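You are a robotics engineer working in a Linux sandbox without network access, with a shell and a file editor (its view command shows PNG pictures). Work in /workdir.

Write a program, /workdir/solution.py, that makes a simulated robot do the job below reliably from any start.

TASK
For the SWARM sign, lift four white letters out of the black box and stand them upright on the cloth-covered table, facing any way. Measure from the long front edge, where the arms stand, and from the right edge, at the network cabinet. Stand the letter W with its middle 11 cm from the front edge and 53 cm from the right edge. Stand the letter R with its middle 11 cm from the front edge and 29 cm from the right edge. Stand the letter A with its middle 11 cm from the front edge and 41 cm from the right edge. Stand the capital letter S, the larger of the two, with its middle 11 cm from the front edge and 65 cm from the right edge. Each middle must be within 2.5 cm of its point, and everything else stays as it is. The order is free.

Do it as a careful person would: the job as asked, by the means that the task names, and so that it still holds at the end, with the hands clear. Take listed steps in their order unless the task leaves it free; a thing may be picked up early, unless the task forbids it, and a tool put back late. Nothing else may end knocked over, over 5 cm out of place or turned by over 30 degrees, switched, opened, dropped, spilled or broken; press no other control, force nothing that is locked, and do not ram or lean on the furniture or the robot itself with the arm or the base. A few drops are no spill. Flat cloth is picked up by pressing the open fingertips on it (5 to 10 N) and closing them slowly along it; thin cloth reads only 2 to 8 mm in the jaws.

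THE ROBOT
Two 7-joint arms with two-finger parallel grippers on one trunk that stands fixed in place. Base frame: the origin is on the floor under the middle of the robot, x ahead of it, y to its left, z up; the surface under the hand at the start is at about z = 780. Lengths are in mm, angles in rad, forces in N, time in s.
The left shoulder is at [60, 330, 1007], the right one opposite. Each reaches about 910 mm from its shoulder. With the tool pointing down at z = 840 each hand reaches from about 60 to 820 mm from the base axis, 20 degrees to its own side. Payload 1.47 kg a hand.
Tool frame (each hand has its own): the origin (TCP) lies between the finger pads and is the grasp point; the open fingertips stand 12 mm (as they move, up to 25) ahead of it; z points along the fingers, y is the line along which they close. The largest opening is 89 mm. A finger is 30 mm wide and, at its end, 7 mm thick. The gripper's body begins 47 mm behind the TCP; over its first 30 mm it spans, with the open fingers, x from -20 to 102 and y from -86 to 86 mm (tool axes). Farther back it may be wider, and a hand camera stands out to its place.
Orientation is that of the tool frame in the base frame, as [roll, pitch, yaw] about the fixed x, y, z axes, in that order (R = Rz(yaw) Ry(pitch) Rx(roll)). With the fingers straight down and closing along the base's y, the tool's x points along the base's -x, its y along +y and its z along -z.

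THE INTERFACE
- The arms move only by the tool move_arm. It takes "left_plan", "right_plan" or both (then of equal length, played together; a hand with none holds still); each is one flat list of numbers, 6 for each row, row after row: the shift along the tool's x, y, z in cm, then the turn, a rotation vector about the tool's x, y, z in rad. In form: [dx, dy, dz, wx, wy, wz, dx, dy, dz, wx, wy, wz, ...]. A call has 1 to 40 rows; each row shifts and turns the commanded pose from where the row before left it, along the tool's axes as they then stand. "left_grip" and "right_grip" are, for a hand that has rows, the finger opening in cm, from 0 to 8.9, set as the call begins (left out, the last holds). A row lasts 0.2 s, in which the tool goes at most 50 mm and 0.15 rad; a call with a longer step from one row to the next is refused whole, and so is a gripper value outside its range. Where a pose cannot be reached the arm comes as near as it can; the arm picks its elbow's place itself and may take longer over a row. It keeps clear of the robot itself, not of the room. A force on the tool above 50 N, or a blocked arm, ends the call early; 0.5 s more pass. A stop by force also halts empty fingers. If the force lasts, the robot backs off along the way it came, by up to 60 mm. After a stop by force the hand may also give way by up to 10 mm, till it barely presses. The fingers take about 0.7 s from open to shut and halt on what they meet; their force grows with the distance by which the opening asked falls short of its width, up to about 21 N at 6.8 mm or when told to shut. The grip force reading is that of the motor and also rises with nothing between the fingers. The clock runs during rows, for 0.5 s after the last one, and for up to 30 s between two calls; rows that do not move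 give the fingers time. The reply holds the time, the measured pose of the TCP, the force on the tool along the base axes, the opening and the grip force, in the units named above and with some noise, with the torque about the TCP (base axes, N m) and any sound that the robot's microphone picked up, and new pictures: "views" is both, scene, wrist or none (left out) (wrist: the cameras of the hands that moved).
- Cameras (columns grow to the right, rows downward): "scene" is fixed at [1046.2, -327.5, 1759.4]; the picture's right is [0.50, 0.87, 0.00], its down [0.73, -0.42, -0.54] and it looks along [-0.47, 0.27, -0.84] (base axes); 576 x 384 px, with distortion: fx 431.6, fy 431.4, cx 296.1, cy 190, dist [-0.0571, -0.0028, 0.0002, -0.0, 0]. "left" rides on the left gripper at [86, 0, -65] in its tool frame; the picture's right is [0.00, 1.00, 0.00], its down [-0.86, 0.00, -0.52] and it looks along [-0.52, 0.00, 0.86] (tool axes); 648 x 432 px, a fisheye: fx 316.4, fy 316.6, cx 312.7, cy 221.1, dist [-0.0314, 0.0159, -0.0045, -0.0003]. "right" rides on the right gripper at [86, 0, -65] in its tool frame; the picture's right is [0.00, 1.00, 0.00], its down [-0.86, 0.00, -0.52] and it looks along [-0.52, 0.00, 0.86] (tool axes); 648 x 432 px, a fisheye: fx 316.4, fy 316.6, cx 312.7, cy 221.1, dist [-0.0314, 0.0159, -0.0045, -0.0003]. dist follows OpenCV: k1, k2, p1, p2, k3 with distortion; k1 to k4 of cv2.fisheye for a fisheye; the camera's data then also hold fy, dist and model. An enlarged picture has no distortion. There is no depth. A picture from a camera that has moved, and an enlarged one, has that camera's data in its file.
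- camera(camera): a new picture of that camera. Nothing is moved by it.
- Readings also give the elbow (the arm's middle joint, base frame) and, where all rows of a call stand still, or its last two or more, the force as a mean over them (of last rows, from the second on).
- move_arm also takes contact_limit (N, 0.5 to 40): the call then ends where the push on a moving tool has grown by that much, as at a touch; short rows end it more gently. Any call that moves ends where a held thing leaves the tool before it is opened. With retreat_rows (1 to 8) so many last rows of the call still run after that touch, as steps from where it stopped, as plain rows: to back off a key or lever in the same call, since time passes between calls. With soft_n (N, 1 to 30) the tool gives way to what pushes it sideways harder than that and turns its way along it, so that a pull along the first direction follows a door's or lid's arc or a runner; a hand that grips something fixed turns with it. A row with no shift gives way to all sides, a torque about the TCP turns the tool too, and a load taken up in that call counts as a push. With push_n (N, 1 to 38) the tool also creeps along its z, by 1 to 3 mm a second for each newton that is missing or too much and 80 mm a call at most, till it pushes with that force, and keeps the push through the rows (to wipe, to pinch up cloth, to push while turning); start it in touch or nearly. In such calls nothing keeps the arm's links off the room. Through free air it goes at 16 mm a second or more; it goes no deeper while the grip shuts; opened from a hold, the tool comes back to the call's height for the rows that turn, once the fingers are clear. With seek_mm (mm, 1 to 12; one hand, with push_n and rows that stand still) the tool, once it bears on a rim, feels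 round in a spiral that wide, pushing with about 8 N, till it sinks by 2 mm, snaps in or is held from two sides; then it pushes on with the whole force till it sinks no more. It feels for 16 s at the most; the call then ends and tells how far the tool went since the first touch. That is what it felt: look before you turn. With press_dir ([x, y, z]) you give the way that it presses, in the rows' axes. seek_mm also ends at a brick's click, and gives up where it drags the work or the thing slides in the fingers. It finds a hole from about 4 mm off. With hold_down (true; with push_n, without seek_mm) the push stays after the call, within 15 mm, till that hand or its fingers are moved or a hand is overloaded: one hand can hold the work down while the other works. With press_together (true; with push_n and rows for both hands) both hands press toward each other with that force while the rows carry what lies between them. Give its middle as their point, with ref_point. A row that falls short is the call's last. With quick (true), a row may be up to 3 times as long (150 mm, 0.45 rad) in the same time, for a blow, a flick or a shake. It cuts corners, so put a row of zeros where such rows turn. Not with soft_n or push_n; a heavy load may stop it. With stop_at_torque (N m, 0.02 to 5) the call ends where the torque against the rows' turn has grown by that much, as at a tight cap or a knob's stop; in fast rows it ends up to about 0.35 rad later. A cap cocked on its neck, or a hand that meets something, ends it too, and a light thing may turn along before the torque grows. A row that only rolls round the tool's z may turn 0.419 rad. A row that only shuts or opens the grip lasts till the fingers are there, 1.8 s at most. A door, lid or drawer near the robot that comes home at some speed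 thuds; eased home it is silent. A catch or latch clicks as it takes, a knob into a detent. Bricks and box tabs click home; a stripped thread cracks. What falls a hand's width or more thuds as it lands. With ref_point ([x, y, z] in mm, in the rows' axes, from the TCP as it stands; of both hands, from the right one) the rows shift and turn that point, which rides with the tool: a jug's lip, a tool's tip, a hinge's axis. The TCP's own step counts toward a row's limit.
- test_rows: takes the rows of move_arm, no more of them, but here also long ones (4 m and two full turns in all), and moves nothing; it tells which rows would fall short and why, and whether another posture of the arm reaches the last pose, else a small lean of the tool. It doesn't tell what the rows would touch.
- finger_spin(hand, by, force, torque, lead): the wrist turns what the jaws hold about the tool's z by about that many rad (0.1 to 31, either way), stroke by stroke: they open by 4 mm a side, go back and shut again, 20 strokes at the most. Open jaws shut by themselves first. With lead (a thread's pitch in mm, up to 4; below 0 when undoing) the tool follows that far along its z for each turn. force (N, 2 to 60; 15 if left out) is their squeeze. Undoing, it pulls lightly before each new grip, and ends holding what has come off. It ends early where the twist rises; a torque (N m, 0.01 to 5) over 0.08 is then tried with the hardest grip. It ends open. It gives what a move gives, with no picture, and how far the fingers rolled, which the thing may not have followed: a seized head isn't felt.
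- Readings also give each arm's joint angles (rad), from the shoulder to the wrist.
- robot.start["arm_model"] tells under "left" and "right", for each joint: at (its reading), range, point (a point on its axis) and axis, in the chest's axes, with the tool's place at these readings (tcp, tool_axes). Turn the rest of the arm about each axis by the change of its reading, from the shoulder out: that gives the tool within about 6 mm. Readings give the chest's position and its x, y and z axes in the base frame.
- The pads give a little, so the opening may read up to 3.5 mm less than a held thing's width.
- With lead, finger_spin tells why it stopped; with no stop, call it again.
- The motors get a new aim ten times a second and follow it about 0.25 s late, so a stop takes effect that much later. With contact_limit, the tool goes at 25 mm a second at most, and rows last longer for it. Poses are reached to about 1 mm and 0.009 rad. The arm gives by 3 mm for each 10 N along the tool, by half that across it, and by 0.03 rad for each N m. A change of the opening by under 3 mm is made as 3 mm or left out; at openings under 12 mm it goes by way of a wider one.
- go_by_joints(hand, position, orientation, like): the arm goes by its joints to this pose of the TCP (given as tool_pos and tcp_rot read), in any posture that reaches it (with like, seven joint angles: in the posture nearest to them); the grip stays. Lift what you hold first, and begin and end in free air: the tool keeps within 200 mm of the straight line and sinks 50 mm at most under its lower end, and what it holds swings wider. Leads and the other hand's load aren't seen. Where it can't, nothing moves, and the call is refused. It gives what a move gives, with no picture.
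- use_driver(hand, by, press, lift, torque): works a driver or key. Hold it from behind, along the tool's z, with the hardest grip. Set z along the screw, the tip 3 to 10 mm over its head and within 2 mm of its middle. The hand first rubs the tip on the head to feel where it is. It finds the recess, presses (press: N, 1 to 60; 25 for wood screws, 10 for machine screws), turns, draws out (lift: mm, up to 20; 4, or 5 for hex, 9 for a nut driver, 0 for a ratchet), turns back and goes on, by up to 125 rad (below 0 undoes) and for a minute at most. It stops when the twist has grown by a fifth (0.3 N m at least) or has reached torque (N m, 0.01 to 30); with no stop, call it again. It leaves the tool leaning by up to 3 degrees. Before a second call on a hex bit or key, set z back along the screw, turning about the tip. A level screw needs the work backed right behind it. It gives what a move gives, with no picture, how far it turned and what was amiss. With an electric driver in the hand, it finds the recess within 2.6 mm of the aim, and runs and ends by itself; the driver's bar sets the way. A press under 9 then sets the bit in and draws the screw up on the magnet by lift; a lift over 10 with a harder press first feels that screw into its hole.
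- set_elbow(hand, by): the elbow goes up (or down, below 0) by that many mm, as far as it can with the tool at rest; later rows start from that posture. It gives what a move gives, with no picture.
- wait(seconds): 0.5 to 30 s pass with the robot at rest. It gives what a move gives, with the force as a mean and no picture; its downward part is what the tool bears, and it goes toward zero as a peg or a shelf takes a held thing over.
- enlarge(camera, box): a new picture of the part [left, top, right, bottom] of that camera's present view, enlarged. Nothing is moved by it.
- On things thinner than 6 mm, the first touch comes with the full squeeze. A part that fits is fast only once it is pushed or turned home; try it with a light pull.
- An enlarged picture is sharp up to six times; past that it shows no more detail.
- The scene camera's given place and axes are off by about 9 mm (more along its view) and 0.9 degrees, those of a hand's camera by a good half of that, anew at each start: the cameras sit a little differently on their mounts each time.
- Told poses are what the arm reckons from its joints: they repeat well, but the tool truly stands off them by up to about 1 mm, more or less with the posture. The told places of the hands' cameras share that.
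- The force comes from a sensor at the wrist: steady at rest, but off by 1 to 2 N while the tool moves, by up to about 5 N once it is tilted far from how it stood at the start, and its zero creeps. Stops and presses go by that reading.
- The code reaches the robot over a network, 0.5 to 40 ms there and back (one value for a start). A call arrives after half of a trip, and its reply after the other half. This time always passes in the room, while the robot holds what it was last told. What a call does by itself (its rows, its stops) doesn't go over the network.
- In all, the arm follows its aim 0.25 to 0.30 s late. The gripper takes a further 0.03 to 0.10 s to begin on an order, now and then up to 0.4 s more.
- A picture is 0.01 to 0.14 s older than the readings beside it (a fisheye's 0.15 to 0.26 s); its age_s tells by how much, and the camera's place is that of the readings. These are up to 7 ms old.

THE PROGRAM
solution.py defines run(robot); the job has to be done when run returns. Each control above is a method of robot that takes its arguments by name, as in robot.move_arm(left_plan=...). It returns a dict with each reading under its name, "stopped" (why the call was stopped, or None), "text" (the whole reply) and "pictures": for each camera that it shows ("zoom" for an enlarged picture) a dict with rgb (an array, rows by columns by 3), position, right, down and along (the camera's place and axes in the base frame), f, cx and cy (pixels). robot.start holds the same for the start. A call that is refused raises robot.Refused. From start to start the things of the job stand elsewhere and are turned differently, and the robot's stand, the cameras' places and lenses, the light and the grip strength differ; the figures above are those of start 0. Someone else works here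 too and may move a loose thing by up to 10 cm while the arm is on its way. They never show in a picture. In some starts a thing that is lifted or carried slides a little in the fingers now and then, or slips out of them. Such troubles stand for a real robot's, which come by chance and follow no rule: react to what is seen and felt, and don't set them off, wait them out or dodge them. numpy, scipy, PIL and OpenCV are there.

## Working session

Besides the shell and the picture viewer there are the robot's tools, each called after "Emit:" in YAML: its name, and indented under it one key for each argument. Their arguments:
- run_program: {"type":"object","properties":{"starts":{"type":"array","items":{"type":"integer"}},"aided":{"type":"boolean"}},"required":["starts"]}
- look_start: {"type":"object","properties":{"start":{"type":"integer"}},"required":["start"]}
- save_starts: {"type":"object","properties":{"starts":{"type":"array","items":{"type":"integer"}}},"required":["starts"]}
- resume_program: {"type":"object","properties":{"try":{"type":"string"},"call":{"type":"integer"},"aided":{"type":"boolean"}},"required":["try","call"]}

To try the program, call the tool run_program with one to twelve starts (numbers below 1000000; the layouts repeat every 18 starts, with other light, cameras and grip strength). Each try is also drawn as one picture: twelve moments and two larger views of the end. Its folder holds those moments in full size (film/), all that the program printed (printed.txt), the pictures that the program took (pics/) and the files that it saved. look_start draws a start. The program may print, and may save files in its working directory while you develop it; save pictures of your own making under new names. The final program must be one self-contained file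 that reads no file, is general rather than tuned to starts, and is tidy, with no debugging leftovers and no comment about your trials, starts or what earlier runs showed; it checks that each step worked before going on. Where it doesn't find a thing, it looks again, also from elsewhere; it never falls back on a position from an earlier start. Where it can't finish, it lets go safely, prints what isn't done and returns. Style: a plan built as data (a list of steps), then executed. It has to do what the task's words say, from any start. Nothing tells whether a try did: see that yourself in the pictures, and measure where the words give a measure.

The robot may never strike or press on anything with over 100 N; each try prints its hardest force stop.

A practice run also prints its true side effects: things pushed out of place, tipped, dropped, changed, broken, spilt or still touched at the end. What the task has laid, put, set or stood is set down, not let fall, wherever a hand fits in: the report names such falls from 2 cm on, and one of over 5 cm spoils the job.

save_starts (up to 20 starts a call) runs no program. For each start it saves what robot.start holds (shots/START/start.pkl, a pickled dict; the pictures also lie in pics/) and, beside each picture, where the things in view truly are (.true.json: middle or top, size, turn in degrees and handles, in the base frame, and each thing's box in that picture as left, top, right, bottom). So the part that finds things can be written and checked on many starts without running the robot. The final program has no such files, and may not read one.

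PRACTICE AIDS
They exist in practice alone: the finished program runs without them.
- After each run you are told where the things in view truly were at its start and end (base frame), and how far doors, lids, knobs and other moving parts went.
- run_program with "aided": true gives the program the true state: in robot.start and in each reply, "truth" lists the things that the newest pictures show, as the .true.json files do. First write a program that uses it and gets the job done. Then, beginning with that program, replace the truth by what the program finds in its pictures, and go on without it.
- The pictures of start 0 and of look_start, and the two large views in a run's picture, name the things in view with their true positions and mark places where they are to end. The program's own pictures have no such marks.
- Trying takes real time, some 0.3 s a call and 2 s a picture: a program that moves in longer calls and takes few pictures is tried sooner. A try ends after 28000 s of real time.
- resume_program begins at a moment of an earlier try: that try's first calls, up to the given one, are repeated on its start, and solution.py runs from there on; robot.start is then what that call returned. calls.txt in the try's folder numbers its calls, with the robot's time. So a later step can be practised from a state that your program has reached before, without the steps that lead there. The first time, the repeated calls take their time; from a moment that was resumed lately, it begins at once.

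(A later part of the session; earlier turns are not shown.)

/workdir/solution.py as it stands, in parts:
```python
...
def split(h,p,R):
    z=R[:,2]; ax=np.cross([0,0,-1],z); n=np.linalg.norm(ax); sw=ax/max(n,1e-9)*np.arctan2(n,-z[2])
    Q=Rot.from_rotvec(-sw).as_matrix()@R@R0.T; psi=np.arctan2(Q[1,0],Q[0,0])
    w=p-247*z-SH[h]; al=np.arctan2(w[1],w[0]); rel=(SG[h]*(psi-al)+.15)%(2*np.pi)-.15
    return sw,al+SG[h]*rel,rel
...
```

```bash
cd /workdir; python3 -c "
import pickle
for s in range(18):
    d=pickle.load(open(f'shots/{s}/start.pkl','rb')); print(s,d['left_joint angles'],d['right_joint angles'])
"
cat > dev/motion.py <<'EOF'
import numpy as np, pickle, cv2
from scipy.spatial.transform import Rotation
UP=np.array([0,0,1.])
DOWN=np.diag([-1.,1,-1])
CAM=np.array([86.,0,-65]); ALONG=np.array([-.518,0,.8554])
def turn(v): return Rotation.from_rotvec(v).as_matrix()
def turn_vector(R): return Rotation.from_matrix(R).as_rotvec()
def down(yaw=0., lean=0.): return turn(yaw*UP)@DOWN@turn([0,lean,0])
def tip(g): return np.sqrt(55**2-(g/2-9)**2)-30
class Hand:
    def __init__(s,robot,name,log):
        s.robot=robot;s.name=name;s.side=1 if name=='left' else -1;s.log=log
        s.shoulder=np.array([60,330*s.side,1007.]); s.take(robot.start); s.aim=(s.p,s.R)
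    def take(s,r):
        s.reply=r; s.p=np.array(r[s.name+'_tool_pos']); s.R=Rotation.from_euler('xyz',r[s.name+'_tcp_rot']).as_matrix()
        s.opening=r[s.name+'_gripper_width']; s.j=r[s.name+'_joint angles']
    def stretch(s,p,R):
        v=R.T@(s.shoulder-p); return np.hypot(np.hypot(v[0],v[1])-76,v[2]+247)
    def angles(s,p,R):
        z=R[:,2]; ax=np.cross(-UP,z); n=np.linalg.norm(ax); sw=ax/max(n,1e-9)*np.arctan2(n,-z[2])
        Q=turn(-sw)@R@DOWN; psi=np.arctan2(Q[1,0],Q[0,0])
        w=p-247*z-s.shoulder; al=np.arctan2(w[1],w[0]); rel=(s.side*(psi-al))%(2*np.pi)
        return sw,al,rel
    def note(s,what,p,R):
        s.log.append(f"{s.reply['time_s']} {what} {s.name} {np.round(p,1)} err {(s.p-p).round(1)} {np.linalg.norm(turn_vector(s.R.T@R)):.3f} {str(s.reply['stopped'])[:20]} {s.opening} {s.j} st {s.stretch(p,R):.0f} rel {s.angles(p,R)[2]-np.pi:.2f}")
    def swing(s,p,R):
        p=np.array(p,float); sw,al,rel=s.angles(p,R)
        like=[-s.side*al,.3,0,1.6,0,1.2,rel-np.pi]
        s.take(s.robot.go_by_joints(hand=s.name,position=[float(v) for v in p],orientation=[float(v) for v in Rotation.from_matrix(R).as_euler('xyz')],like=[float(v) for v in like]))
        s.aim=(p,R); s.note('swing',p,R)
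    def go(s,p,R,grip=None,step=40,still=0,**k):
        p=np.array(p,float); p0,Q=s.aim
        s0,a0,r0=s.angles(p0,Q); s1,a1,r1=s.angles(p,R); y0=a0+s.side*r0; y1=a1+s.side*r1
        n=int(max(1,np.ceil(np.linalg.norm(p-p0)/step),np.ceil((np.linalg.norm(s1-s0)+abs(y1-y0))/.14)))
        rows=[]
        for i in range(1,n+1):
            f=i/n; N=turn(s0+f*(s1-s0))@down(y0+f*(y1-y0))
            rows.append([float(v) for v in list(Q.T@(p-p0)/n/10)+list(turn_vector(Q.T@N))]); Q=N
        rows+=[[0.]*6]*still
        for i in range(0,len(rows),40):
            kw={s.name+'_plan':sum(rows[i:i+40],[])}
            if grip is not None: kw[s.name+'_grip']=grip/10
            s.take(s.robot.move_arm(**kw,**k))
            if s.reply['stopped']: break
        s.aim=(p,R) if not s.reply['stopped'] and np.linalg.norm(s.p-p)<3 else (s.p,s.R)
        s.note('go',p,R)
        return s.reply
    def grip(s,g):
        s.take(s.robot.move_arm(**{s.name+'_plan':[0.]*6,s.name+'_grip':g/10}))
    def snap(s,tag,shots):
        s.take(s.robot.move_arm(**{s.name+'_plan':[0.]*6},views='wrist'))
        shots.append(dict(tag=tag,hand=s.name,p=s.p,R=s.R,opening=s.opening,pic=s.reply['pictures'][s.name],truth=s.reply.get('truth')))
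        return shots[-1]
EOF
cat > dev/collect.py <<'EOF'
def run(robot):
    log=[];shots=[]
    H={n:Hand(robot,n,log) for n in('left','right')}
    T={t['name']:t for t in robot.start['truth']}
    try:
        for h in H.values():
            s=h.side
            for x,y,z,yaw,lean in [(430,250,1100,.5,0),(480,230,1040,1.7,0),(600,300,1060,3.1,-.4),(520,330,1080,4.6,0)]:
                h.swing([x,s*y,z],down(s*yaw,lean)); h.snap('calib',shots)
            h.swing([330,s*400,1100],down(s*.9))
        c=np.array(T['letter box']['centre'])+[0,0,45]
        h=H['left' if c[1]>0 else 'right']; s=h.side
        for yaw,lean,off in [(3.14,-.5,0),(1.57,0,0),(0.1,0,0),(4.71,0,0)]:
            for back in range(0,200,10):
                R=down(s*yaw,lean)
                p=c+[0,0,230]-R@CAM+R[:,0]*[1,1,0]*(0 if lean else 70); d=(h.shoulder-p)*[1,1,0]; p=p+back*d/np.linalg.norm(d)
                if h.stretch(p,R)<630: break
            h.swing(p,R); h.snap('box',shots)
    finally:
        pickle.dump(shots,open('shots.pkl','wb')); open('log.txt','w').write('\n'.join(log))
EOF
cat dev/motion.py dev/collect.py > solution.py
```

```text
0 [0.7, -0.222, -0.232, 1.99, -0.052, 1.367, -2.658] [1.114, -0.522, -0.436, 2.112, -0.215, 1.51, -2.403]
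1 [0.473, -0.122, 0.028, 1.974, 0.003, 1.29, -2.641] [1.607, -0.834, -1.035, 2.084, -0.689, 1.571, -2.381]
2 [1.061, -0.361, -0.377, 2.082, -0.134, 1.398, -2.416] [1.396, -0.581, -0.824, 2.152, -0.421, 1.422, -2.414]
3 [1.049, -0.572, -0.571, 2.089, -0.297, 1.552, -2.583] [1.456, -0.318, -0.866, 1.997, -0.246, 1.361, -2.475]
4 [0.7, -0.159, 0.003, 1.838, 0.0, 1.463, -2.438] [1.339, -0.679, -0.733, 2.072, -0.435, 1.604, -2.429]
5 [0.609, -0.253, -0.407, 2.162, -0.106, 1.213, -2.89] [0.52, -0.089, -0.007, 2.066, 0.0, 1.162, -2.628]
6 [-0.976, -0.469, 0.81, 2.201, 0.347, 1.293, 2.822] [0.675, -0.215, -0.002, 2.005, -0.002, 1.349, -2.466]
7 [0.67, -0.307, -0.267, 2.222, -0.086, 1.218, -2.695] [1.449, -0.377, -0.881, 2.107, -0.3, 1.295, -2.454]
8 [0.712, -0.145, -0.208, 2.018, -0.031, 1.265, -2.627] [1.573, -0.782, -0.956, 2.051, -0.613, 1.602, -2.381]
9 [1.059, -0.351, -0.377, 2.087, -0.129, 1.384, -2.414] [1.297, -0.754, -0.714, 2.145, -0.466, 1.607, -2.428]
10 [1.0, -0.745, -0.552, 2.175, -0.365, 1.628, -2.588] [0.534, -0.07, 0.005, 1.943, 0.0, 1.269, -2.601]
11 [1.415, -0.846, -0.789, 2.203, -0.562, 1.604, -2.334] [0.494, 0.01, 0.094, 1.929, -0.002, 1.203, -2.552]
12 [0.691, -0.262, -0.25, 2.094, -0.066, 1.302, -2.674] [1.079, -0.37, -0.394, 2.065, -0.141, 1.421, -2.41]
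13 [0.642, -0.185, 0.045, 1.932, 0.009, 1.393, -2.457] [1.319, -0.639, -0.955, 2.26, -0.525, 1.325, -2.527]
14 [0.712, -0.122, -0.201, 2.046, -0.026, 1.218, -2.62] [1.684, -0.74, -0.984, 1.962, -0.597, 1.634, -2.339]
15 [1.1, -0.716, -0.602, 2.14, -0.382, 1.621, -2.541] [0.969, -0.197, -0.456, 1.995, -0.087, 1.321, -2.599]
16 [1.065, -0.391, -0.387, 2.08, -0.147, 1.429, -2.417] [1.522, -0.737, -0.904, 1.967, -0.559, 1.669, -2.435]
17 [1.63, -0.466, -1.201, 2.07, -0.452, 1.279, -2.532] [0.979, -0.176, -0.454, 1.944, -0.079, 1.358, -2.595]
```

Emit:
run_program:
  starts: [6,4,7]
  aided: true

```text
start 6: the program ran to its end; ended at 58 s after 26 calls; force stops 0; side effects: none; picture: runs/006_start6/film.png
truly, at the start (base frame, mm): letter w middle [694.0, 72.0, 852.0], turned -89.0 degrees; table's front strip top [509.0, 182.0, 780.0], turned -90.0 degrees; letter r middle [649.0, 195.0, 852.0], turned -89.0 degrees; letter a middle [661.0, 137.0, 852.0], turned 1.0 degrees; capital letter s middle [702.0, 192.0, 852.0], turned -93.0 degrees; letter box middle [690.0, 123.0, 827.0], turned -90.0 degrees; small letter s middle [726.0, 134.0, 844.0], turned -2.0 degrees
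truly, at the end (base frame, mm): letter w middle [694.0, 72.0, 852.0], turned -89.0 degrees; table's front strip top [509.0, 182.0, 780.0], turned -90.0 degrees; letter r middle [649.0, 195.0, 852.0], turned -89.0 degrees; letter a middle [661.0, 137.0, 852.0], turned 1.0 degrees; capital letter s middle [702.0, 192.0, 852.0], turned -93.0 degrees; small letter s middle [726.0, 134.0, 844.0], turned -2.0 degrees; letter box middle [690.0, 123.0, 827.0], turned -90.0 degrees; letter m middle [1011.0, 112.0, 810.0], turned -98.0 degrees

start 4: the program ran to its end; ended at 50 s after 26 calls; force stops 0; side effects: none; picture: runs/006_start4/film.png
truly, at the start (base frame, mm): letter w middle [694.0, -232.0, 852.0], turned -89.0 degrees; table's front strip top [509.0, 82.0, 780.0], turned -90.0 degrees; letter r middle [649.0, -109.0, 852.0], turned -89.0 degrees; letter a middle [661.0, -167.0, 852.0], turned 1.0 degrees; capital letter s middle [702.0, -112.0, 852.0], turned -93.0 degrees; letter box middle [690.0, -181.0, 827.0], turned -90.0 degrees; small letter s middle [726.0, -170.0, 844.0], turned -2.0 degrees
truly, at the end (base frame, mm): letter w middle [694.0, -232.0, 852.0], turned -89.0 degrees; table's front strip top [509.0, 82.0, 780.0], turned -90.0 degrees; letter r middle [649.0, -109.0, 852.0], turned -89.0 degrees; letter a middle [661.0, -167.0, 852.0], turned 1.0 degrees; capital letter s middle [702.0, -112.0, 852.0], turned -93.0 degrees; small letter s middle [726.0, -170.0, 844.0], turned -2.0 degrees; letter box middle [690.0, -181.0, 827.0], turned -90.0 degrees; letter m middle [1011.0, 12.0, 810.0], turned -98.0 degrees
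truly, parts that move: swing handle turns from 0 (shut) to 50 (open) degrees: 38 at the start, 38 to 38 on the way, 38 at the end

start 7: the program ran to its end; ended at 51 s after 26 calls; force stops 0; side effects: none; picture: runs/006_start7/film.png
truly, at the start (base frame, mm): letter w middle [593.0, -57.0, 852.0], turned -89.0 degrees; table's front strip top [509.0, 132.0, 780.0], turned -90.0 degrees; letter r middle [548.0, 66.0, 852.0], turned -89.0 degrees; letter a middle [560.0, 8.0, 852.0], turned 1.0 degrees; capital letter s middle [601.0, 63.0, 852.0], turned -93.0 degrees; letter box middle [589.0, -6.0, 827.0], turned -90.0 degrees; small letter s middle [625.0, 5.0, 844.0], turned -2.0 degrees
truly, at the end (base frame, mm): letter w middle [593.0, -57.0, 852.0], turned -89.0 degrees; table's front strip top [509.0, 132.0, 780.0], turned -90.0 degrees; letter r middle [548.0, 66.0, 852.0], turned -89.0 degrees; letter a middle [560.0, 8.0, 852.0], turned 1.0 degrees; capital letter s middle [601.0, 63.0, 852.0], turned -93.0 degrees; small letter s middle [625.0, 5.0, 844.0], turned -2.0 degrees; letter box middle [589.0, -6.0, 827.0], turned -90.0 degrees
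truly, parts that move: swing handle turns from 0 (shut) to 50 (open) degrees: 38 at the start, 38 to 38 on the way, 38 at the end
```

```bash
cd /workdir; cat runs/006_start6/log.txt | cut -c1-170; cat > dev/geo.py <<'EOF'
import numpy as np, cv2, pickle
def project(pic,P):
    P=np.asarray(P,float)
    d=P-pic['position']; x=d@pic['right']; y=d@pic['down']; z=d@pic['along']
    if pic.get('model')=='fisheye':
        r=np.hypot(x,y); th=np.arctan2(r,z); k=pic['dist']
        td=th*(1+k[0]*th**2+k[1]*th**4+k[2]*th**6+k[3]*th**8); s=td/np.maximum(r,1e-9)
        return np.stack([pic['cx']+pic['f']*x*s,pic['cy']+pic['fy']*y*s],-1)
    x=x/z;y=y/z
    return np.stack([pic['cx']+pic['f']*x,pic['cy']+pic.get('fy',pic['f'])*y],-1)
def gam(rgb,g=.6): return (255*(rgb[:,:,::-1]/255.)**g).astype(np.uint8)
def grid(ims,n):
    ims=list(ims)
    while len(ims)%n: ims.append(ims[0]*0)
    return np.vstack([np.hstack(ims[i:i+n]) for i in range(0,len(ims),n)])
EOF
python3 -c "
import sys; sys.path.insert(0,'dev')
from geo import *
S=pickle.load(open('runs/006_start6/shots.pkl','rb'))
xs,ys=np.meshgrid(np.arange(200,1200,3.),np.arange(-700,750,3.),indexing='ij')
P=np.stack([xs,ys,xs*0+780],-1)
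ims=[]
for s in S[:8]:
    u=project(s['pic'],P).astype(np.float32); ims.append(cv2.remap(gam(s['pic']['rgb']),u[...,0],u[...,1],cv2.INTER_LINEAR))
a=grid(ims,4)
b=grid([cv2.resize(gam(s['pic']['rgb'],.8),(484,323),interpolation=cv2.INTER_AREA) for s in S[8:]],4)
cv2.imwrite('/tmp/a.png',np.vstack([a,b]))
"
```

```text
6.6 swing left [ 430.  250. 1100.] err [-0.2 -0.1  0.5] 0.001 None 88.9 [0.281, -0.332, -0.056, 1.993, -0.017, 1.48, -2.41] st 455 rel -2.43
9.5 swing left [ 480.  230. 1040.] err [ 0.   0.  -0.7] 0.004 None 88.9 [0.162, -0.161, 0.066, 2.005, 0.009, 1.297, -1.213] st 453 rel -1.21
12.7 swing left [ 600.  300. 1060.] err [0.4 0.1 0. ] 0.006 None 88.9 [0.087, 0.789, -0.098, 0.592, 0.065, 2.157, -0.009] st 646 rel 0.01
15.9 swing left [ 520.  330. 1080.] err [0.  0.2 0. ] 0.003 None 88.9 [0.031, -0.065, -0.03, 1.789, -0.002, 1.417, 1.463] st 500 rel 1.46
21.8 swing left [ 330.  400. 1100.] err [0.2 0.4 0.1] 0.004 None 88.9 [-0.082, -0.674, -0.112, 2.239, -0.07, 1.571, -2.41] st 396 rel -2.50
23.8 swing right [ 430. -250. 1100.] err [0.  0.7 0.1] 0.001 None 88.9 [0.312, -0.332, -0.079, 1.993, -0.026, 1.478, -2.403] st 455 rel -2.43
27.5 swing right [ 480. -230. 1040.] err [ 0.1 -0.3 -0.1] 0.006 None 88.9 [0.192, -0.159, 0.037, 2.002, 0.012, 1.3, -1.22] st 453 rel -1.21
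30.6 swing right [ 600. -300. 1060.] err [ 0.3 -0.3 -0.2] 0.004 None 88.9 [0.065, 0.791, -0.033, 0.592, 0.023, 2.159, 0.002] st 646 rel 0.01
33.8 swing right [ 520. -330. 1080.] err [ 0.  -0.2 -0.3] 0.006 None 88.9 [0.024, -0.065, -0.021, 1.791, -0.005, 1.414, 1.461] st 500 rel 1.46
39.7 swing right [ 330. -400. 1100.] err [-0.5 -0.6 -0.4] 0.003 None 88.9 [-0.086, -0.675, -0.11, 2.241, -0.07, 1.571, -2.414] st 396 rel -2.50
43.7 swing left [ 509.   152.6 1086.2] err [ 0.3 -0.2  0. ] 0.004 None 88.9 [0.106, 0.536, 0.314, 0.981, 0.044, 2.11, 0.431] st 622 rel 0.30
47.2 swing left [ 670.9  144.8 1037. ] err [ 0.1 -0.   0. ] 0.004 None 88.9 [0.274, 0.651, 0.042, 0.927, -0.03, 1.564, -1.262] st 627 rel -1.28
50.2 swing left [ 667.8  136.7 1037. ] err [-0.3  0.1  0.1] 0.003 None 88.9 [0.005, 0.709, 0.597, 0.922, -0.377, 1.6, -2.573] st 626 rel -2.73
56.8 swing left [ 661.7  117.  1037. ] err [ 0.1 -0.4 -0.1] 0.004 None 88.9 [0.38, 0.66, -0.075, 0.913, 0.045, 1.574, 1.89] st 627 rel 1.91
```

View /tmp/a.png

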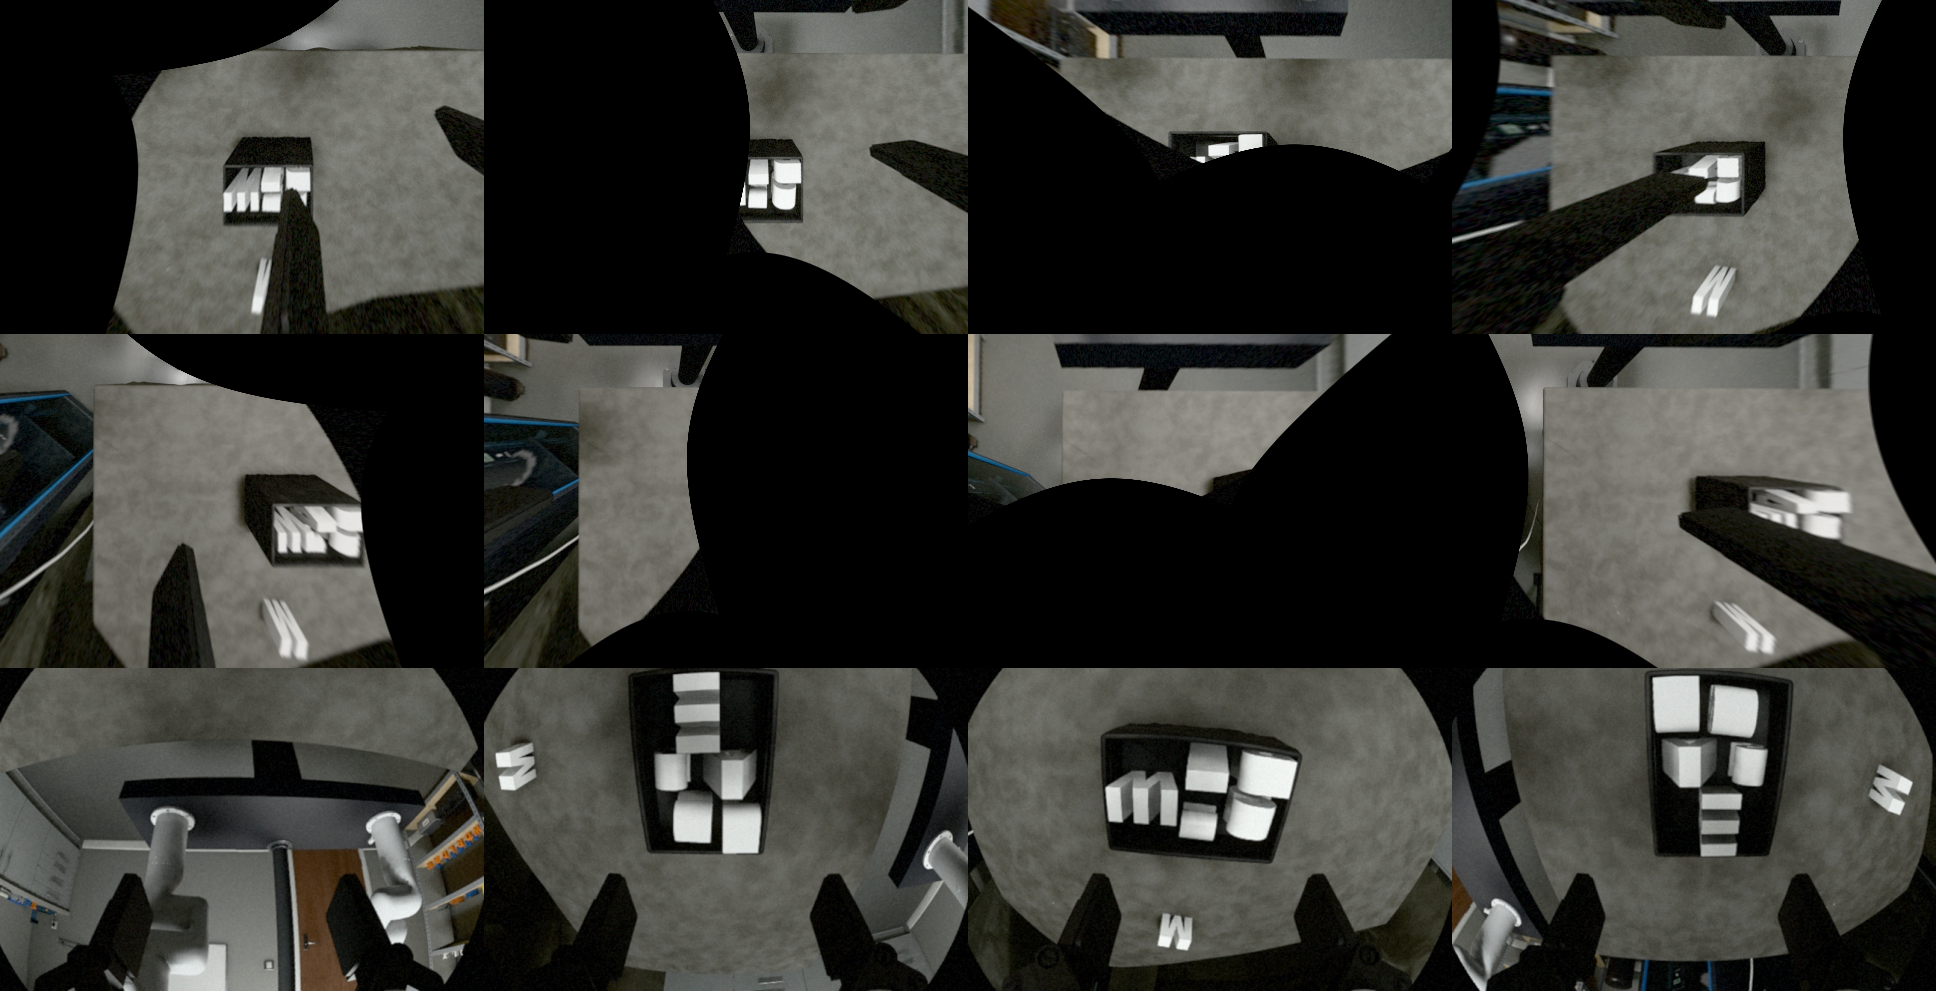

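```bash
cd /workdir; cat > dev/collect.py <<'EOF'
def project(pic,P):
    d=P-pic['position']; x=d@pic['right']; y=d@pic['down']; z=d@pic['along']
    r=np.hypot(x,y); th=np.arctan2(r,z); s=th/np.maximum(r,1e-9)
    return np.stack([pic['cx']+pic['f']*x*s,pic['cy']+pic['fy']*y*s],-1)
def viewpose(h,c,yaw,lean,dist):
    out=(c-h.shoulder)*[1,1,0]; out/=np.linalg.norm(out)
    for a in np.arange(0,.9,.05):
        R=turn(a*np.cross(out,UP))@down(h.side*yaw,lean)
        p=c-R@CAM-R@turn([0,.12,0])@ALONG*dist
        if h.stretch(p,R)<630: break
    return p,R
def run(robot):
    log=[];shots=[]
    H={n:Hand(robot,n,log) for n in('left','right')}
    T={t['name']:t for t in robot.start['truth']}
    def upd(h):
        for t in h.reply['truth']: T[t['name']]=t
    def survey(h,c,tag):
        for yaw,lean in [(0.1,.05),(1.57,.15),(3.14,.3),(4.71,.15)]:
            h.swing(*viewpose(h,c,yaw,lean,260)); h.snap(tag,shots); upd(h)
    try:
        for h in H.values():
            s=h.side
            for x,y,z,yaw,lean in [(430,250,1100,.3,0),(500,180,1060,1.6,0),(640,250,1040,3.1,.35),(520,330,1080,4.6,0)]:
                h.swing([x,s*y,z],down(s*yaw,lean)); h.snap('calib',shots)
            h.swing([330,s*400,1100],down(s*.9))
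        c=np.array(T['letter box']['centre'])+[0,0,35]
        h=H['left' if c[1]>0 else 'right']; s=h.side
        survey(h,c,'box')
        if MODE=='look': return
        k=0; spots={}
        for name,shift in [('letter w',None),('letter a',[0,-20,0]),('letter r',[20,-90,0]),('capital letter s',None),('small letter s',[-20,0,0])]:
            for stage in (['shallow'] if shift and name[0]!='s' else [])+['deep']:
                for attempt in range(3):
                    t=T[name]; top=t['foot_top_z'][1]; cc=np.array(t['centre'])
                    R=min([down(np.radians(t['yaw'])+f) for f in(0,np.pi)],key=lambda R:abs(h.angles(cc,R)[2]-2.5))
                    p=cc*[1,1,0]+[0,0,top+24-(6.5 if stage=='shallow' else 25)]
                    if attempt==0 and h.p[2]>945: h.swing([p[0]-30,p[1],1000],R)
                    h.go([p[0],p[1],940],R,grip=46 if stage=='shallow' else 54)
                    h.go([p[0],p[1],882+24+6],R); h.snap('hover '+name,shots); upd(h)
                    if np.abs(np.array(T[name]['centre'])-cc).max()>2: log.append('MOVED'); continue
                    if h.go(p,R,contact_limit=3,step=5)['stopped']:
                        h.go([p[0],p[1],940],R); h.snap('touched',shots); upd(h); continue
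                    h.snap('around '+name,shots)
                    break
                h.grip(0)
                if stage=='shallow':
                    h.go(p+[0,0,3],R); s1=np.array([0,shift[1],3.]); h.go(p+s1,R,step=10); s1[0]=shift[0]; h.go(p+s1,R,step=10)
                    h.go(p+s1-[0,0,6],R,contact_limit=2,step=1); h.grip(48); h.go(p+s1+[0,0,30],R); h.snap('shifted',shots); upd(h)
            h.go(p+[0,0,85],R,step=20); h.snap('held '+name,shots)
            g=np.array([[520,-160],[520,-60],[520,40],[430,330],[430,430]][k]+[p[2]-42.]) if MODE=='photo' else np.array([450+40*(k%2),s*(-120+120*k),p[2]-42.]); k+=1
            Q=down(s*1.57+(0 if MODE=='photo' else k))
            h.go([g[0],g[1],p[2]+85],Q,step=30)
            if MODE=='drop':
                Q=Q@turn([[.9,0,0],[0,-.9,0],[0,-.8,0],[-.9,0,0],[0,-.9,0]][k-1])
                h.go(g+[0,0,50],Q); h.grip(88); h.go(g+[0,0,130],Q)
            else:
                h.go(g+[0,0,30],Q); h.go(g-[0,0,4],Q,contact_limit=2,step=3); h.grip(60); h.go(g+[0,0,130],Q)
            h.snap('placed '+name,shots); upd(h); spots[name]=g
            h.go(g+[0,0,170],Q)
            if k in(1,2,3): survey(h,c,'box%d'%k)
        h.grip(88)
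        for name in spots:
            cc=np.array(T[name]['centre'])
            if MODE=='photo':
                al=np.arctan2(*(cc-h.shoulder)[1::-1])
                R=down(0 if abs(al)>.3 else .35,-.45); p=cc-R@CAM-R@ALONG*230
                h.swing(p+[0,0,110],R); h.go(p,R); sh=h.snap('front '+name,shots); u=project(sh['pic'],cc)
                sh['zoom']=robot.enlarge(camera=h.name,box=[int(u[0]-75),int(u[1]-75),int(u[0]+75),int(u[1]+75)])['pictures']['zoom']
                h.go(p+[0,0,110],R)
            else: survey(h,cc,'table '+name)
    finally:
        pickle.dump(shots,open('shots.pkl','wb')); open('log.txt','w').write('\n'.join(log))
EOF
(cat dev/motion.py dev/collect.py; echo "MODE='photo'") > solution.py
```

```text
(no output)
```

Emit:
run_program:
  starts: [10]
  aided: true

```text
start 10: the program ran to its end; ended at 266 s after 182 calls; force stops 0; side effects: letter s small was pushed out of place; picture: runs/007_start10/film.png
truly, at the start (base frame, mm): letter w middle [644.0, 175.0, 852.0], turned -89.0 degrees; table's front strip top [459.0, 183.0, 780.0], turned -90.0 degrees; letter r middle [599.0, 298.0, 852.0], turned -89.0 degrees; letter a middle [611.0, 240.0, 852.0], turned 1.0 degrees; capital letter s middle [652.0, 295.0, 852.0], turned -93.0 degrees; letter box middle [640.0, 226.0, 827.0], turned -90.0 degrees; small letter s middle [676.0, 237.0, 844.0], turned -2.0 degrees
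truly, at the end (base frame, mm): letter w middle [520.0, -160.0, 810.0], turned -90.0 degrees; table's front strip top [459.0, 183.0, 780.0], turned -90.0 degrees; letter r middle [520.0, 40.0, 810.0], turned -90.0 degrees; letter a middle [520.0, -60.0, 810.0], turned -90.0 degrees; capital letter s middle [430.0, 331.0, 810.0], turned -90.0 degrees; small letter s middle [430.0, 430.0, 802.0], turned -90.0 degrees; letter box middle [640.0, 227.0, 827.0], turned -90.0 degrees
```

```bash
cd /workdir; awk '/ go /' runs/007_start10/log.txt | grep None | sed -E 's/.*err \[([^]]*)\] ([0-9.]*).*/\1 \2/' | python3 -c "
import sys,numpy as np
a=np.array([[float(x) for x in l.split()] for l in sys.stdin]); print(len(a),a.mean(0).round(3),a.std(0).round(3),abs(a).max(0))"
python3 -c "
import sys; sys.path.insert(0,'dev')
from geo import *
S=pickle.load(open('runs/007_start10/shots.pkl','rb'))
ims=[];raw=[]
for s in S:
    if 'zoom' not in s: continue
    t=[t for t in s['truth'] if t['name']==s['tag'][6:]][0]
    xs,zs=np.meshgrid(np.arange(-48,48,.15),np.arange(48,-48,-.15))
    P=np.array(t['centre'])+np.stack([xs*0-20,-xs,zs],-1)
    u=project(s['zoom'],P).astype(np.float32); ims.append(cv2.remap(gam(s['zoom']['rgb'],1),u[...,0],u[...,1],cv2.INTER_CUBIC))
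cv2.imwrite('/tmp/a.png',grid(ims,3))
"; (cat dev/motion.py dev/collect.py; echo "MODE='look'") > solution.py
```

```text
64 [-0.159 -0.005  0.105  0.003] [0.429 0.433 0.577 0.002] [1.3   1.6   1.6   0.009]
```

View /tmp/a.png

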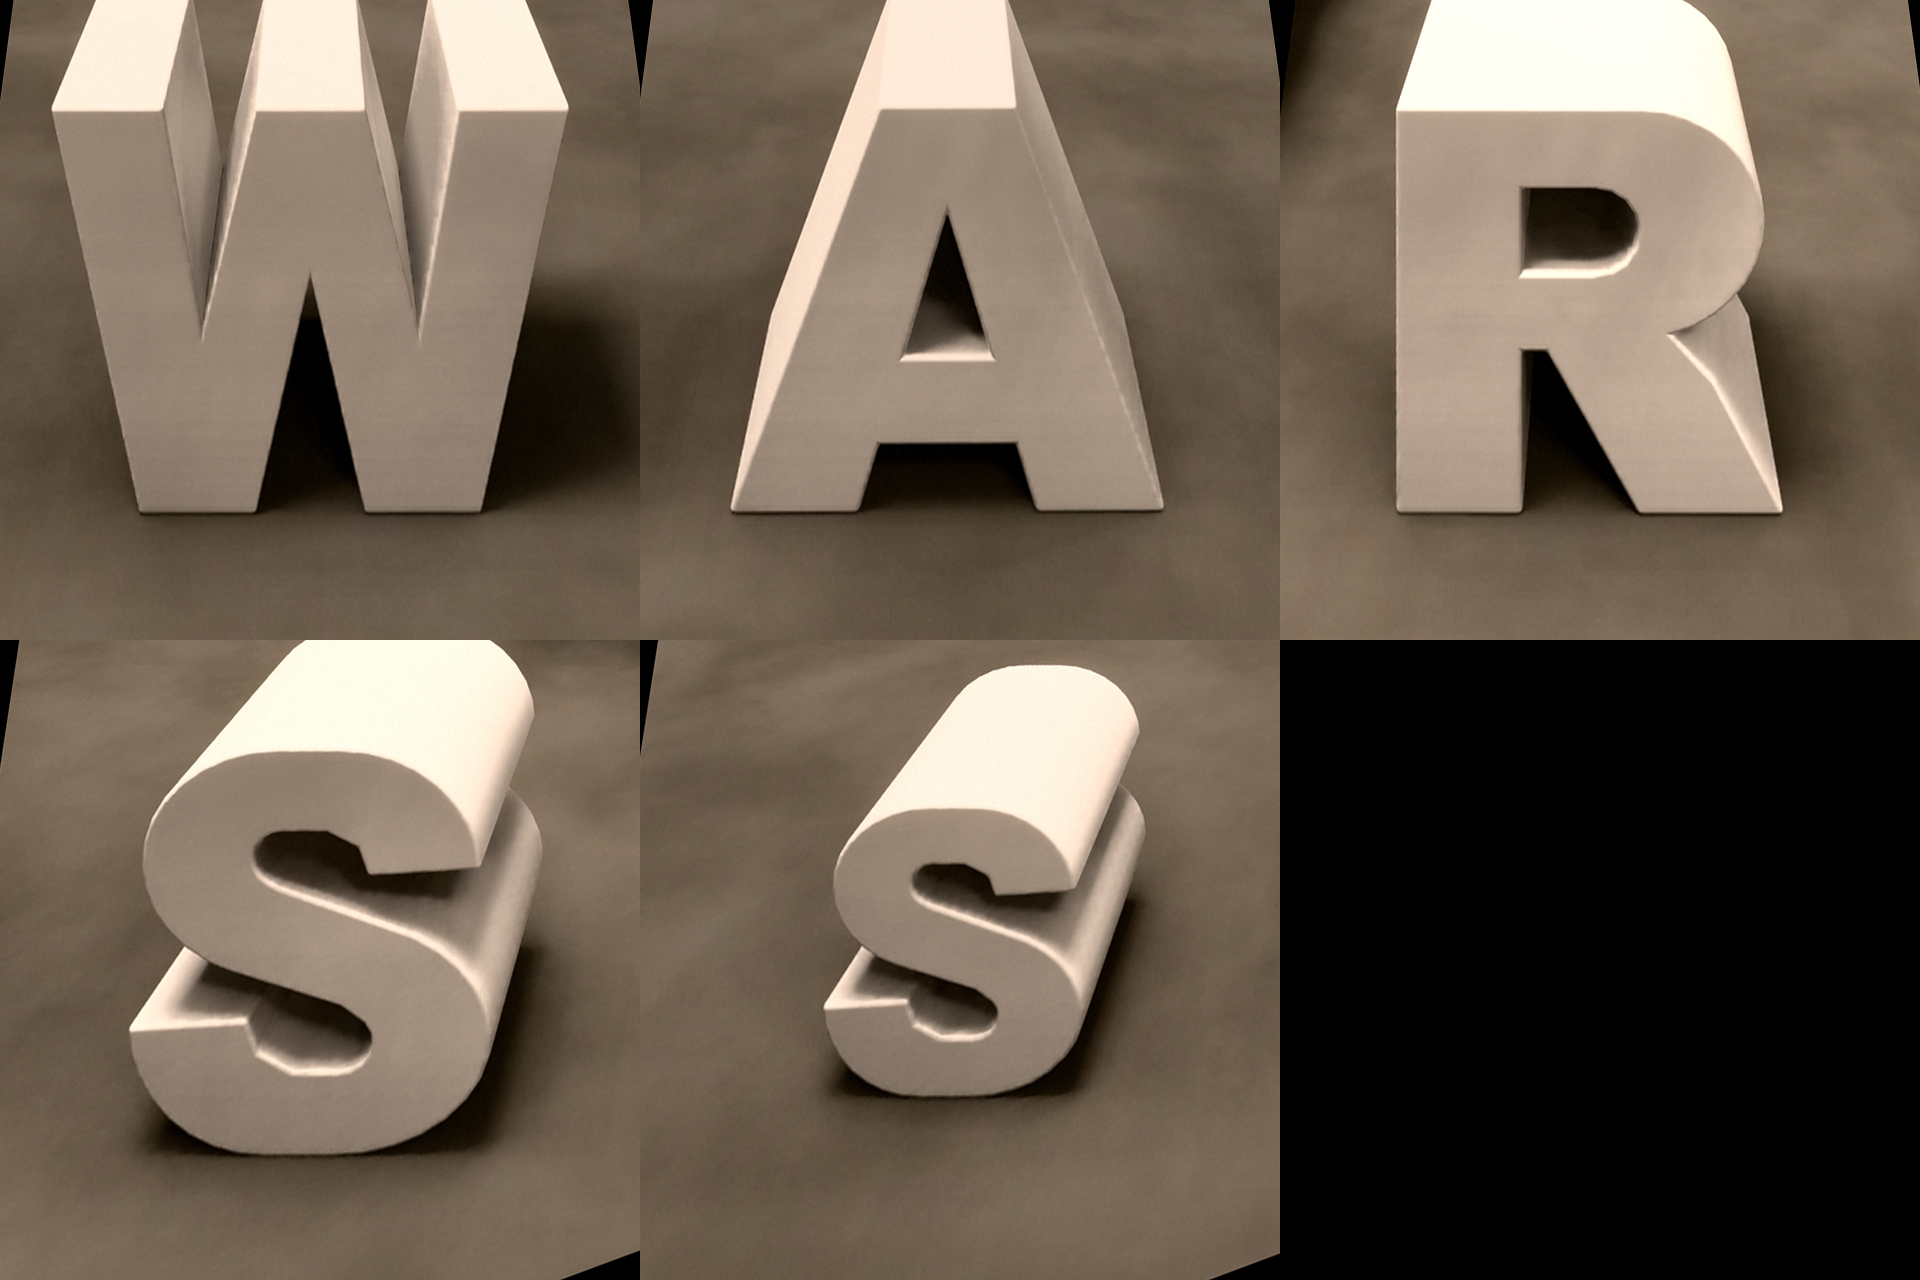

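Emit:
run_program:
  starts: [6,4,7,16,13,2]
  aided: true

```text
start 6: the program ran to its end; ended at 53 s after 26 calls; force stops 0; side effects: none; picture: runs/008_start6/film.png
truly, at the start (base frame, mm): letter w middle [694.0, 72.0, 852.0], turned -89.0 degrees; table's front strip top [509.0, 182.0, 780.0], turned -90.0 degrees; letter r middle [649.0, 195.0, 852.0], turned -89.0 degrees; letter a middle [661.0, 137.0, 852.0], turned 1.0 degrees; capital letter s middle [702.0, 192.0, 852.0], turned -93.0 degrees; letter box middle [690.0, 123.0, 827.0], turned -90.0 degrees; small letter s middle [726.0, 134.0, 844.0], turned -2.0 degrees
truly, at the end (base frame, mm): letter w middle [694.0, 72.0, 852.0], turned -89.0 degrees; table's front strip top [509.0, 182.0, 780.0], turned -90.0 degrees; letter r middle [649.0, 195.0, 852.0], turned -89.0 degrees; letter a middle [661.0, 137.0, 852.0], turned 1.0 degrees; capital letter s middle [702.0, 192.0, 852.0], turned -93.0 degrees; small letter s middle [726.0, 134.0, 844.0], turned -2.0 degrees; letter box middle [690.0, 123.0, 827.0], turned -90.0 degrees; letter m middle [1011.0, 112.0, 810.0], turned -98.0 degrees

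start 4: the program ran to its end; ended at 46 s after 26 calls; force stops 0; side effects: none; picture: runs/008_start4/film.png
truly, at the start (base frame, mm): letter w middle [694.0, -232.0, 852.0], turned -89.0 degrees; table's front strip top [509.0, 82.0, 780.0], turned -90.0 degrees; letter r middle [649.0, -109.0, 852.0], turned -89.0 degrees; letter a middle [661.0, -167.0, 852.0], turned 1.0 degrees; capital letter s middle [702.0, -112.0, 852.0], turned -93.0 degrees; letter box middle [690.0, -181.0, 827.0], turned -90.0 degrees; small letter s middle [726.0, -170.0, 844.0], turned -2.0 degrees
truly, at the end (base frame, mm): letter w middle [694.0, -232.0, 852.0], turned -89.0 degrees; table's front strip top [509.0, 82.0, 780.0], turned -90.0 degrees; letter r middle [649.0, -109.0, 852.0], turned -89.0 degrees; letter a middle [661.0, -167.0, 852.0], turned 1.0 degrees; capital letter s middle [702.0, -112.0, 852.0], turned -93.0 degrees; small letter s middle [726.0, -170.0, 844.0], turned -2.0 degrees; letter box middle [690.0, -181.0, 827.0], turned -90.0 degrees; letter m middle [1011.0, 12.0, 810.0], turned -98.0 degrees
truly, parts that move: swing handle turns from 0 (shut) to 50 (open) degrees: 38 at the start, 38 to 38 on the way, 38 at the end

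start 7: the program ran to its end; ended at 47 s after 26 calls; force stops 0; side effects: none; picture: runs/008_start7/film.png
truly, at the start (base frame, mm): letter w middle [593.0, -57.0, 852.0], turned -89.0 degrees; table's front strip top [509.0, 132.0, 780.0], turned -90.0 degrees; letter r middle [548.0, 66.0, 852.0], turned -89.0 degrees; letter a middle [560.0, 8.0, 852.0], turned 1.0 degrees; capital letter s middle [601.0, 63.0, 852.0], turned -93.0 degrees; letter box middle [589.0, -6.0, 827.0], turned -90.0 degrees; small letter s middle [625.0, 5.0, 844.0], turned -2.0 degrees
truly, at the end (base frame, mm): letter w middle [593.0, -57.0, 852.0], turned -89.0 degrees; table's front strip top [509.0, 132.0, 780.0], turned -90.0 degrees; letter r middle [548.0, 66.0, 852.0], turned -89.0 degrees; letter a middle [560.0, 8.0, 852.0], turned 1.0 degrees; capital letter s middle [601.0, 63.0, 852.0], turned -93.0 degrees; small letter s middle [625.0, 5.0, 844.0], turned -2.0 degrees; letter box middle [589.0, -6.0, 827.0], turned -90.0 degrees

start 16: the program ran to its end; ended at 47 s after 26 calls; force stops 0; side effects: none; picture: runs/008_start16/film.png
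truly, at the start (base frame, mm): letter w middle [692.0, -107.0, 852.0], turned -89.0 degrees; table's front strip top [459.0, 82.0, 780.0], turned -90.0 degrees; letter r middle [647.0, 16.0, 852.0], turned -89.0 degrees; letter a middle [659.0, -42.0, 852.0], turned 1.0 degrees; capital letter s middle [700.0, 13.0, 852.0], turned -93.0 degrees; letter box middle [688.0, -56.0, 827.0], turned -90.0 degrees; small letter s middle [724.0, -45.0, 844.0], turned -2.0 degrees
truly, at the end (base frame, mm): letter w middle [692.0, -107.0, 852.0], turned -89.0 degrees; table's front strip top [459.0, 82.0, 780.0], turned -90.0 degrees; letter r middle [647.0, 16.0, 852.0], turned -89.0 degrees; letter a middle [659.0, -42.0, 852.0], turned 1.0 degrees; capital letter s middle [700.0, 13.0, 852.0], turned -93.0 degrees; small letter s middle [724.0, -45.0, 844.0], turned -2.0 degrees; letter box middle [688.0, -56.0, 827.0], turned -90.0 degrees; letter m middle [961.0, 12.0, 810.0], turned -98.0 degrees

start 13: the program ran to its end; ended at 47 s after 26 calls; force stops 0; side effects: none; picture: runs/008_start13/film.png
truly, at the start (base frame, mm): letter w middle [694.0, -220.0, 852.0], turned -89.0 degrees; table's front strip top [509.0, 82.0, 780.0], turned -90.0 degrees; letter r middle [649.0, -97.0, 852.0], turned -89.0 degrees; letter a middle [661.0, -155.0, 852.0], turned 1.0 degrees; capital letter s middle [702.0, -100.0, 852.0], turned -93.0 degrees; letter box middle [690.0, -169.0, 827.0], turned -90.0 degrees; small letter s middle [726.0, -158.0, 844.0], turned -2.0 degrees
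truly, at the end (base frame, mm): letter w middle [694.0, -220.0, 852.0], turned -89.0 degrees; table's front strip top [509.0, 82.0, 780.0], turned -90.0 degrees; letter r middle [649.0, -97.0, 852.0], turned -89.0 degrees; letter a middle [661.0, -155.0, 852.0], turned 1.0 degrees; capital letter s middle [702.0, -100.0, 852.0], turned -93.0 degrees; small letter s middle [726.0, -158.0, 844.0], turned -2.0 degrees; letter box middle [690.0, -169.0, 827.0], turned -90.0 degrees; letter m middle [1011.0, 12.0, 810.0], turned -98.0 degrees

start 2: the program ran to its end; ended at 46 s after 26 calls; force stops 0; side effects: none; picture: runs/008_start2/film.png
truly, at the start (base frame, mm): letter w middle [644.0, -177.0, 852.0], turned -89.0 degrees; table's front strip top [459.0, 82.0, 780.0], turned -90.0 degrees; letter r middle [599.0, -54.0, 852.0], turned -89.0 degrees; letter a middle [611.0, -112.0, 852.0], turned 1.0 degrees; capital letter s middle [652.0, -57.0, 852.0], turned -93.0 degrees; letter box middle [640.0, -126.0, 827.0], turned -90.0 degrees; small letter s middle [676.0, -115.0, 844.0], turned -2.0 degrees
truly, at the end (base frame, mm): letter w middle [644.0, -177.0, 852.0], turned -89.0 degrees; table's front strip top [459.0, 82.0, 780.0], turned -90.0 degrees; letter r middle [599.0, -54.0, 852.0], turned -89.0 degrees; letter a middle [611.0, -112.0, 852.0], turned 1.0 degrees; capital letter s middle [652.0, -57.0, 852.0], turned -93.0 degrees; small letter s middle [676.0, -115.0, 844.0], turned -2.0 degrees; letter box middle [640.0, -126.0, 827.0], turned -90.0 degrees; letter m middle [961.0, 12.0, 810.0], turned -98.0 degrees
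```

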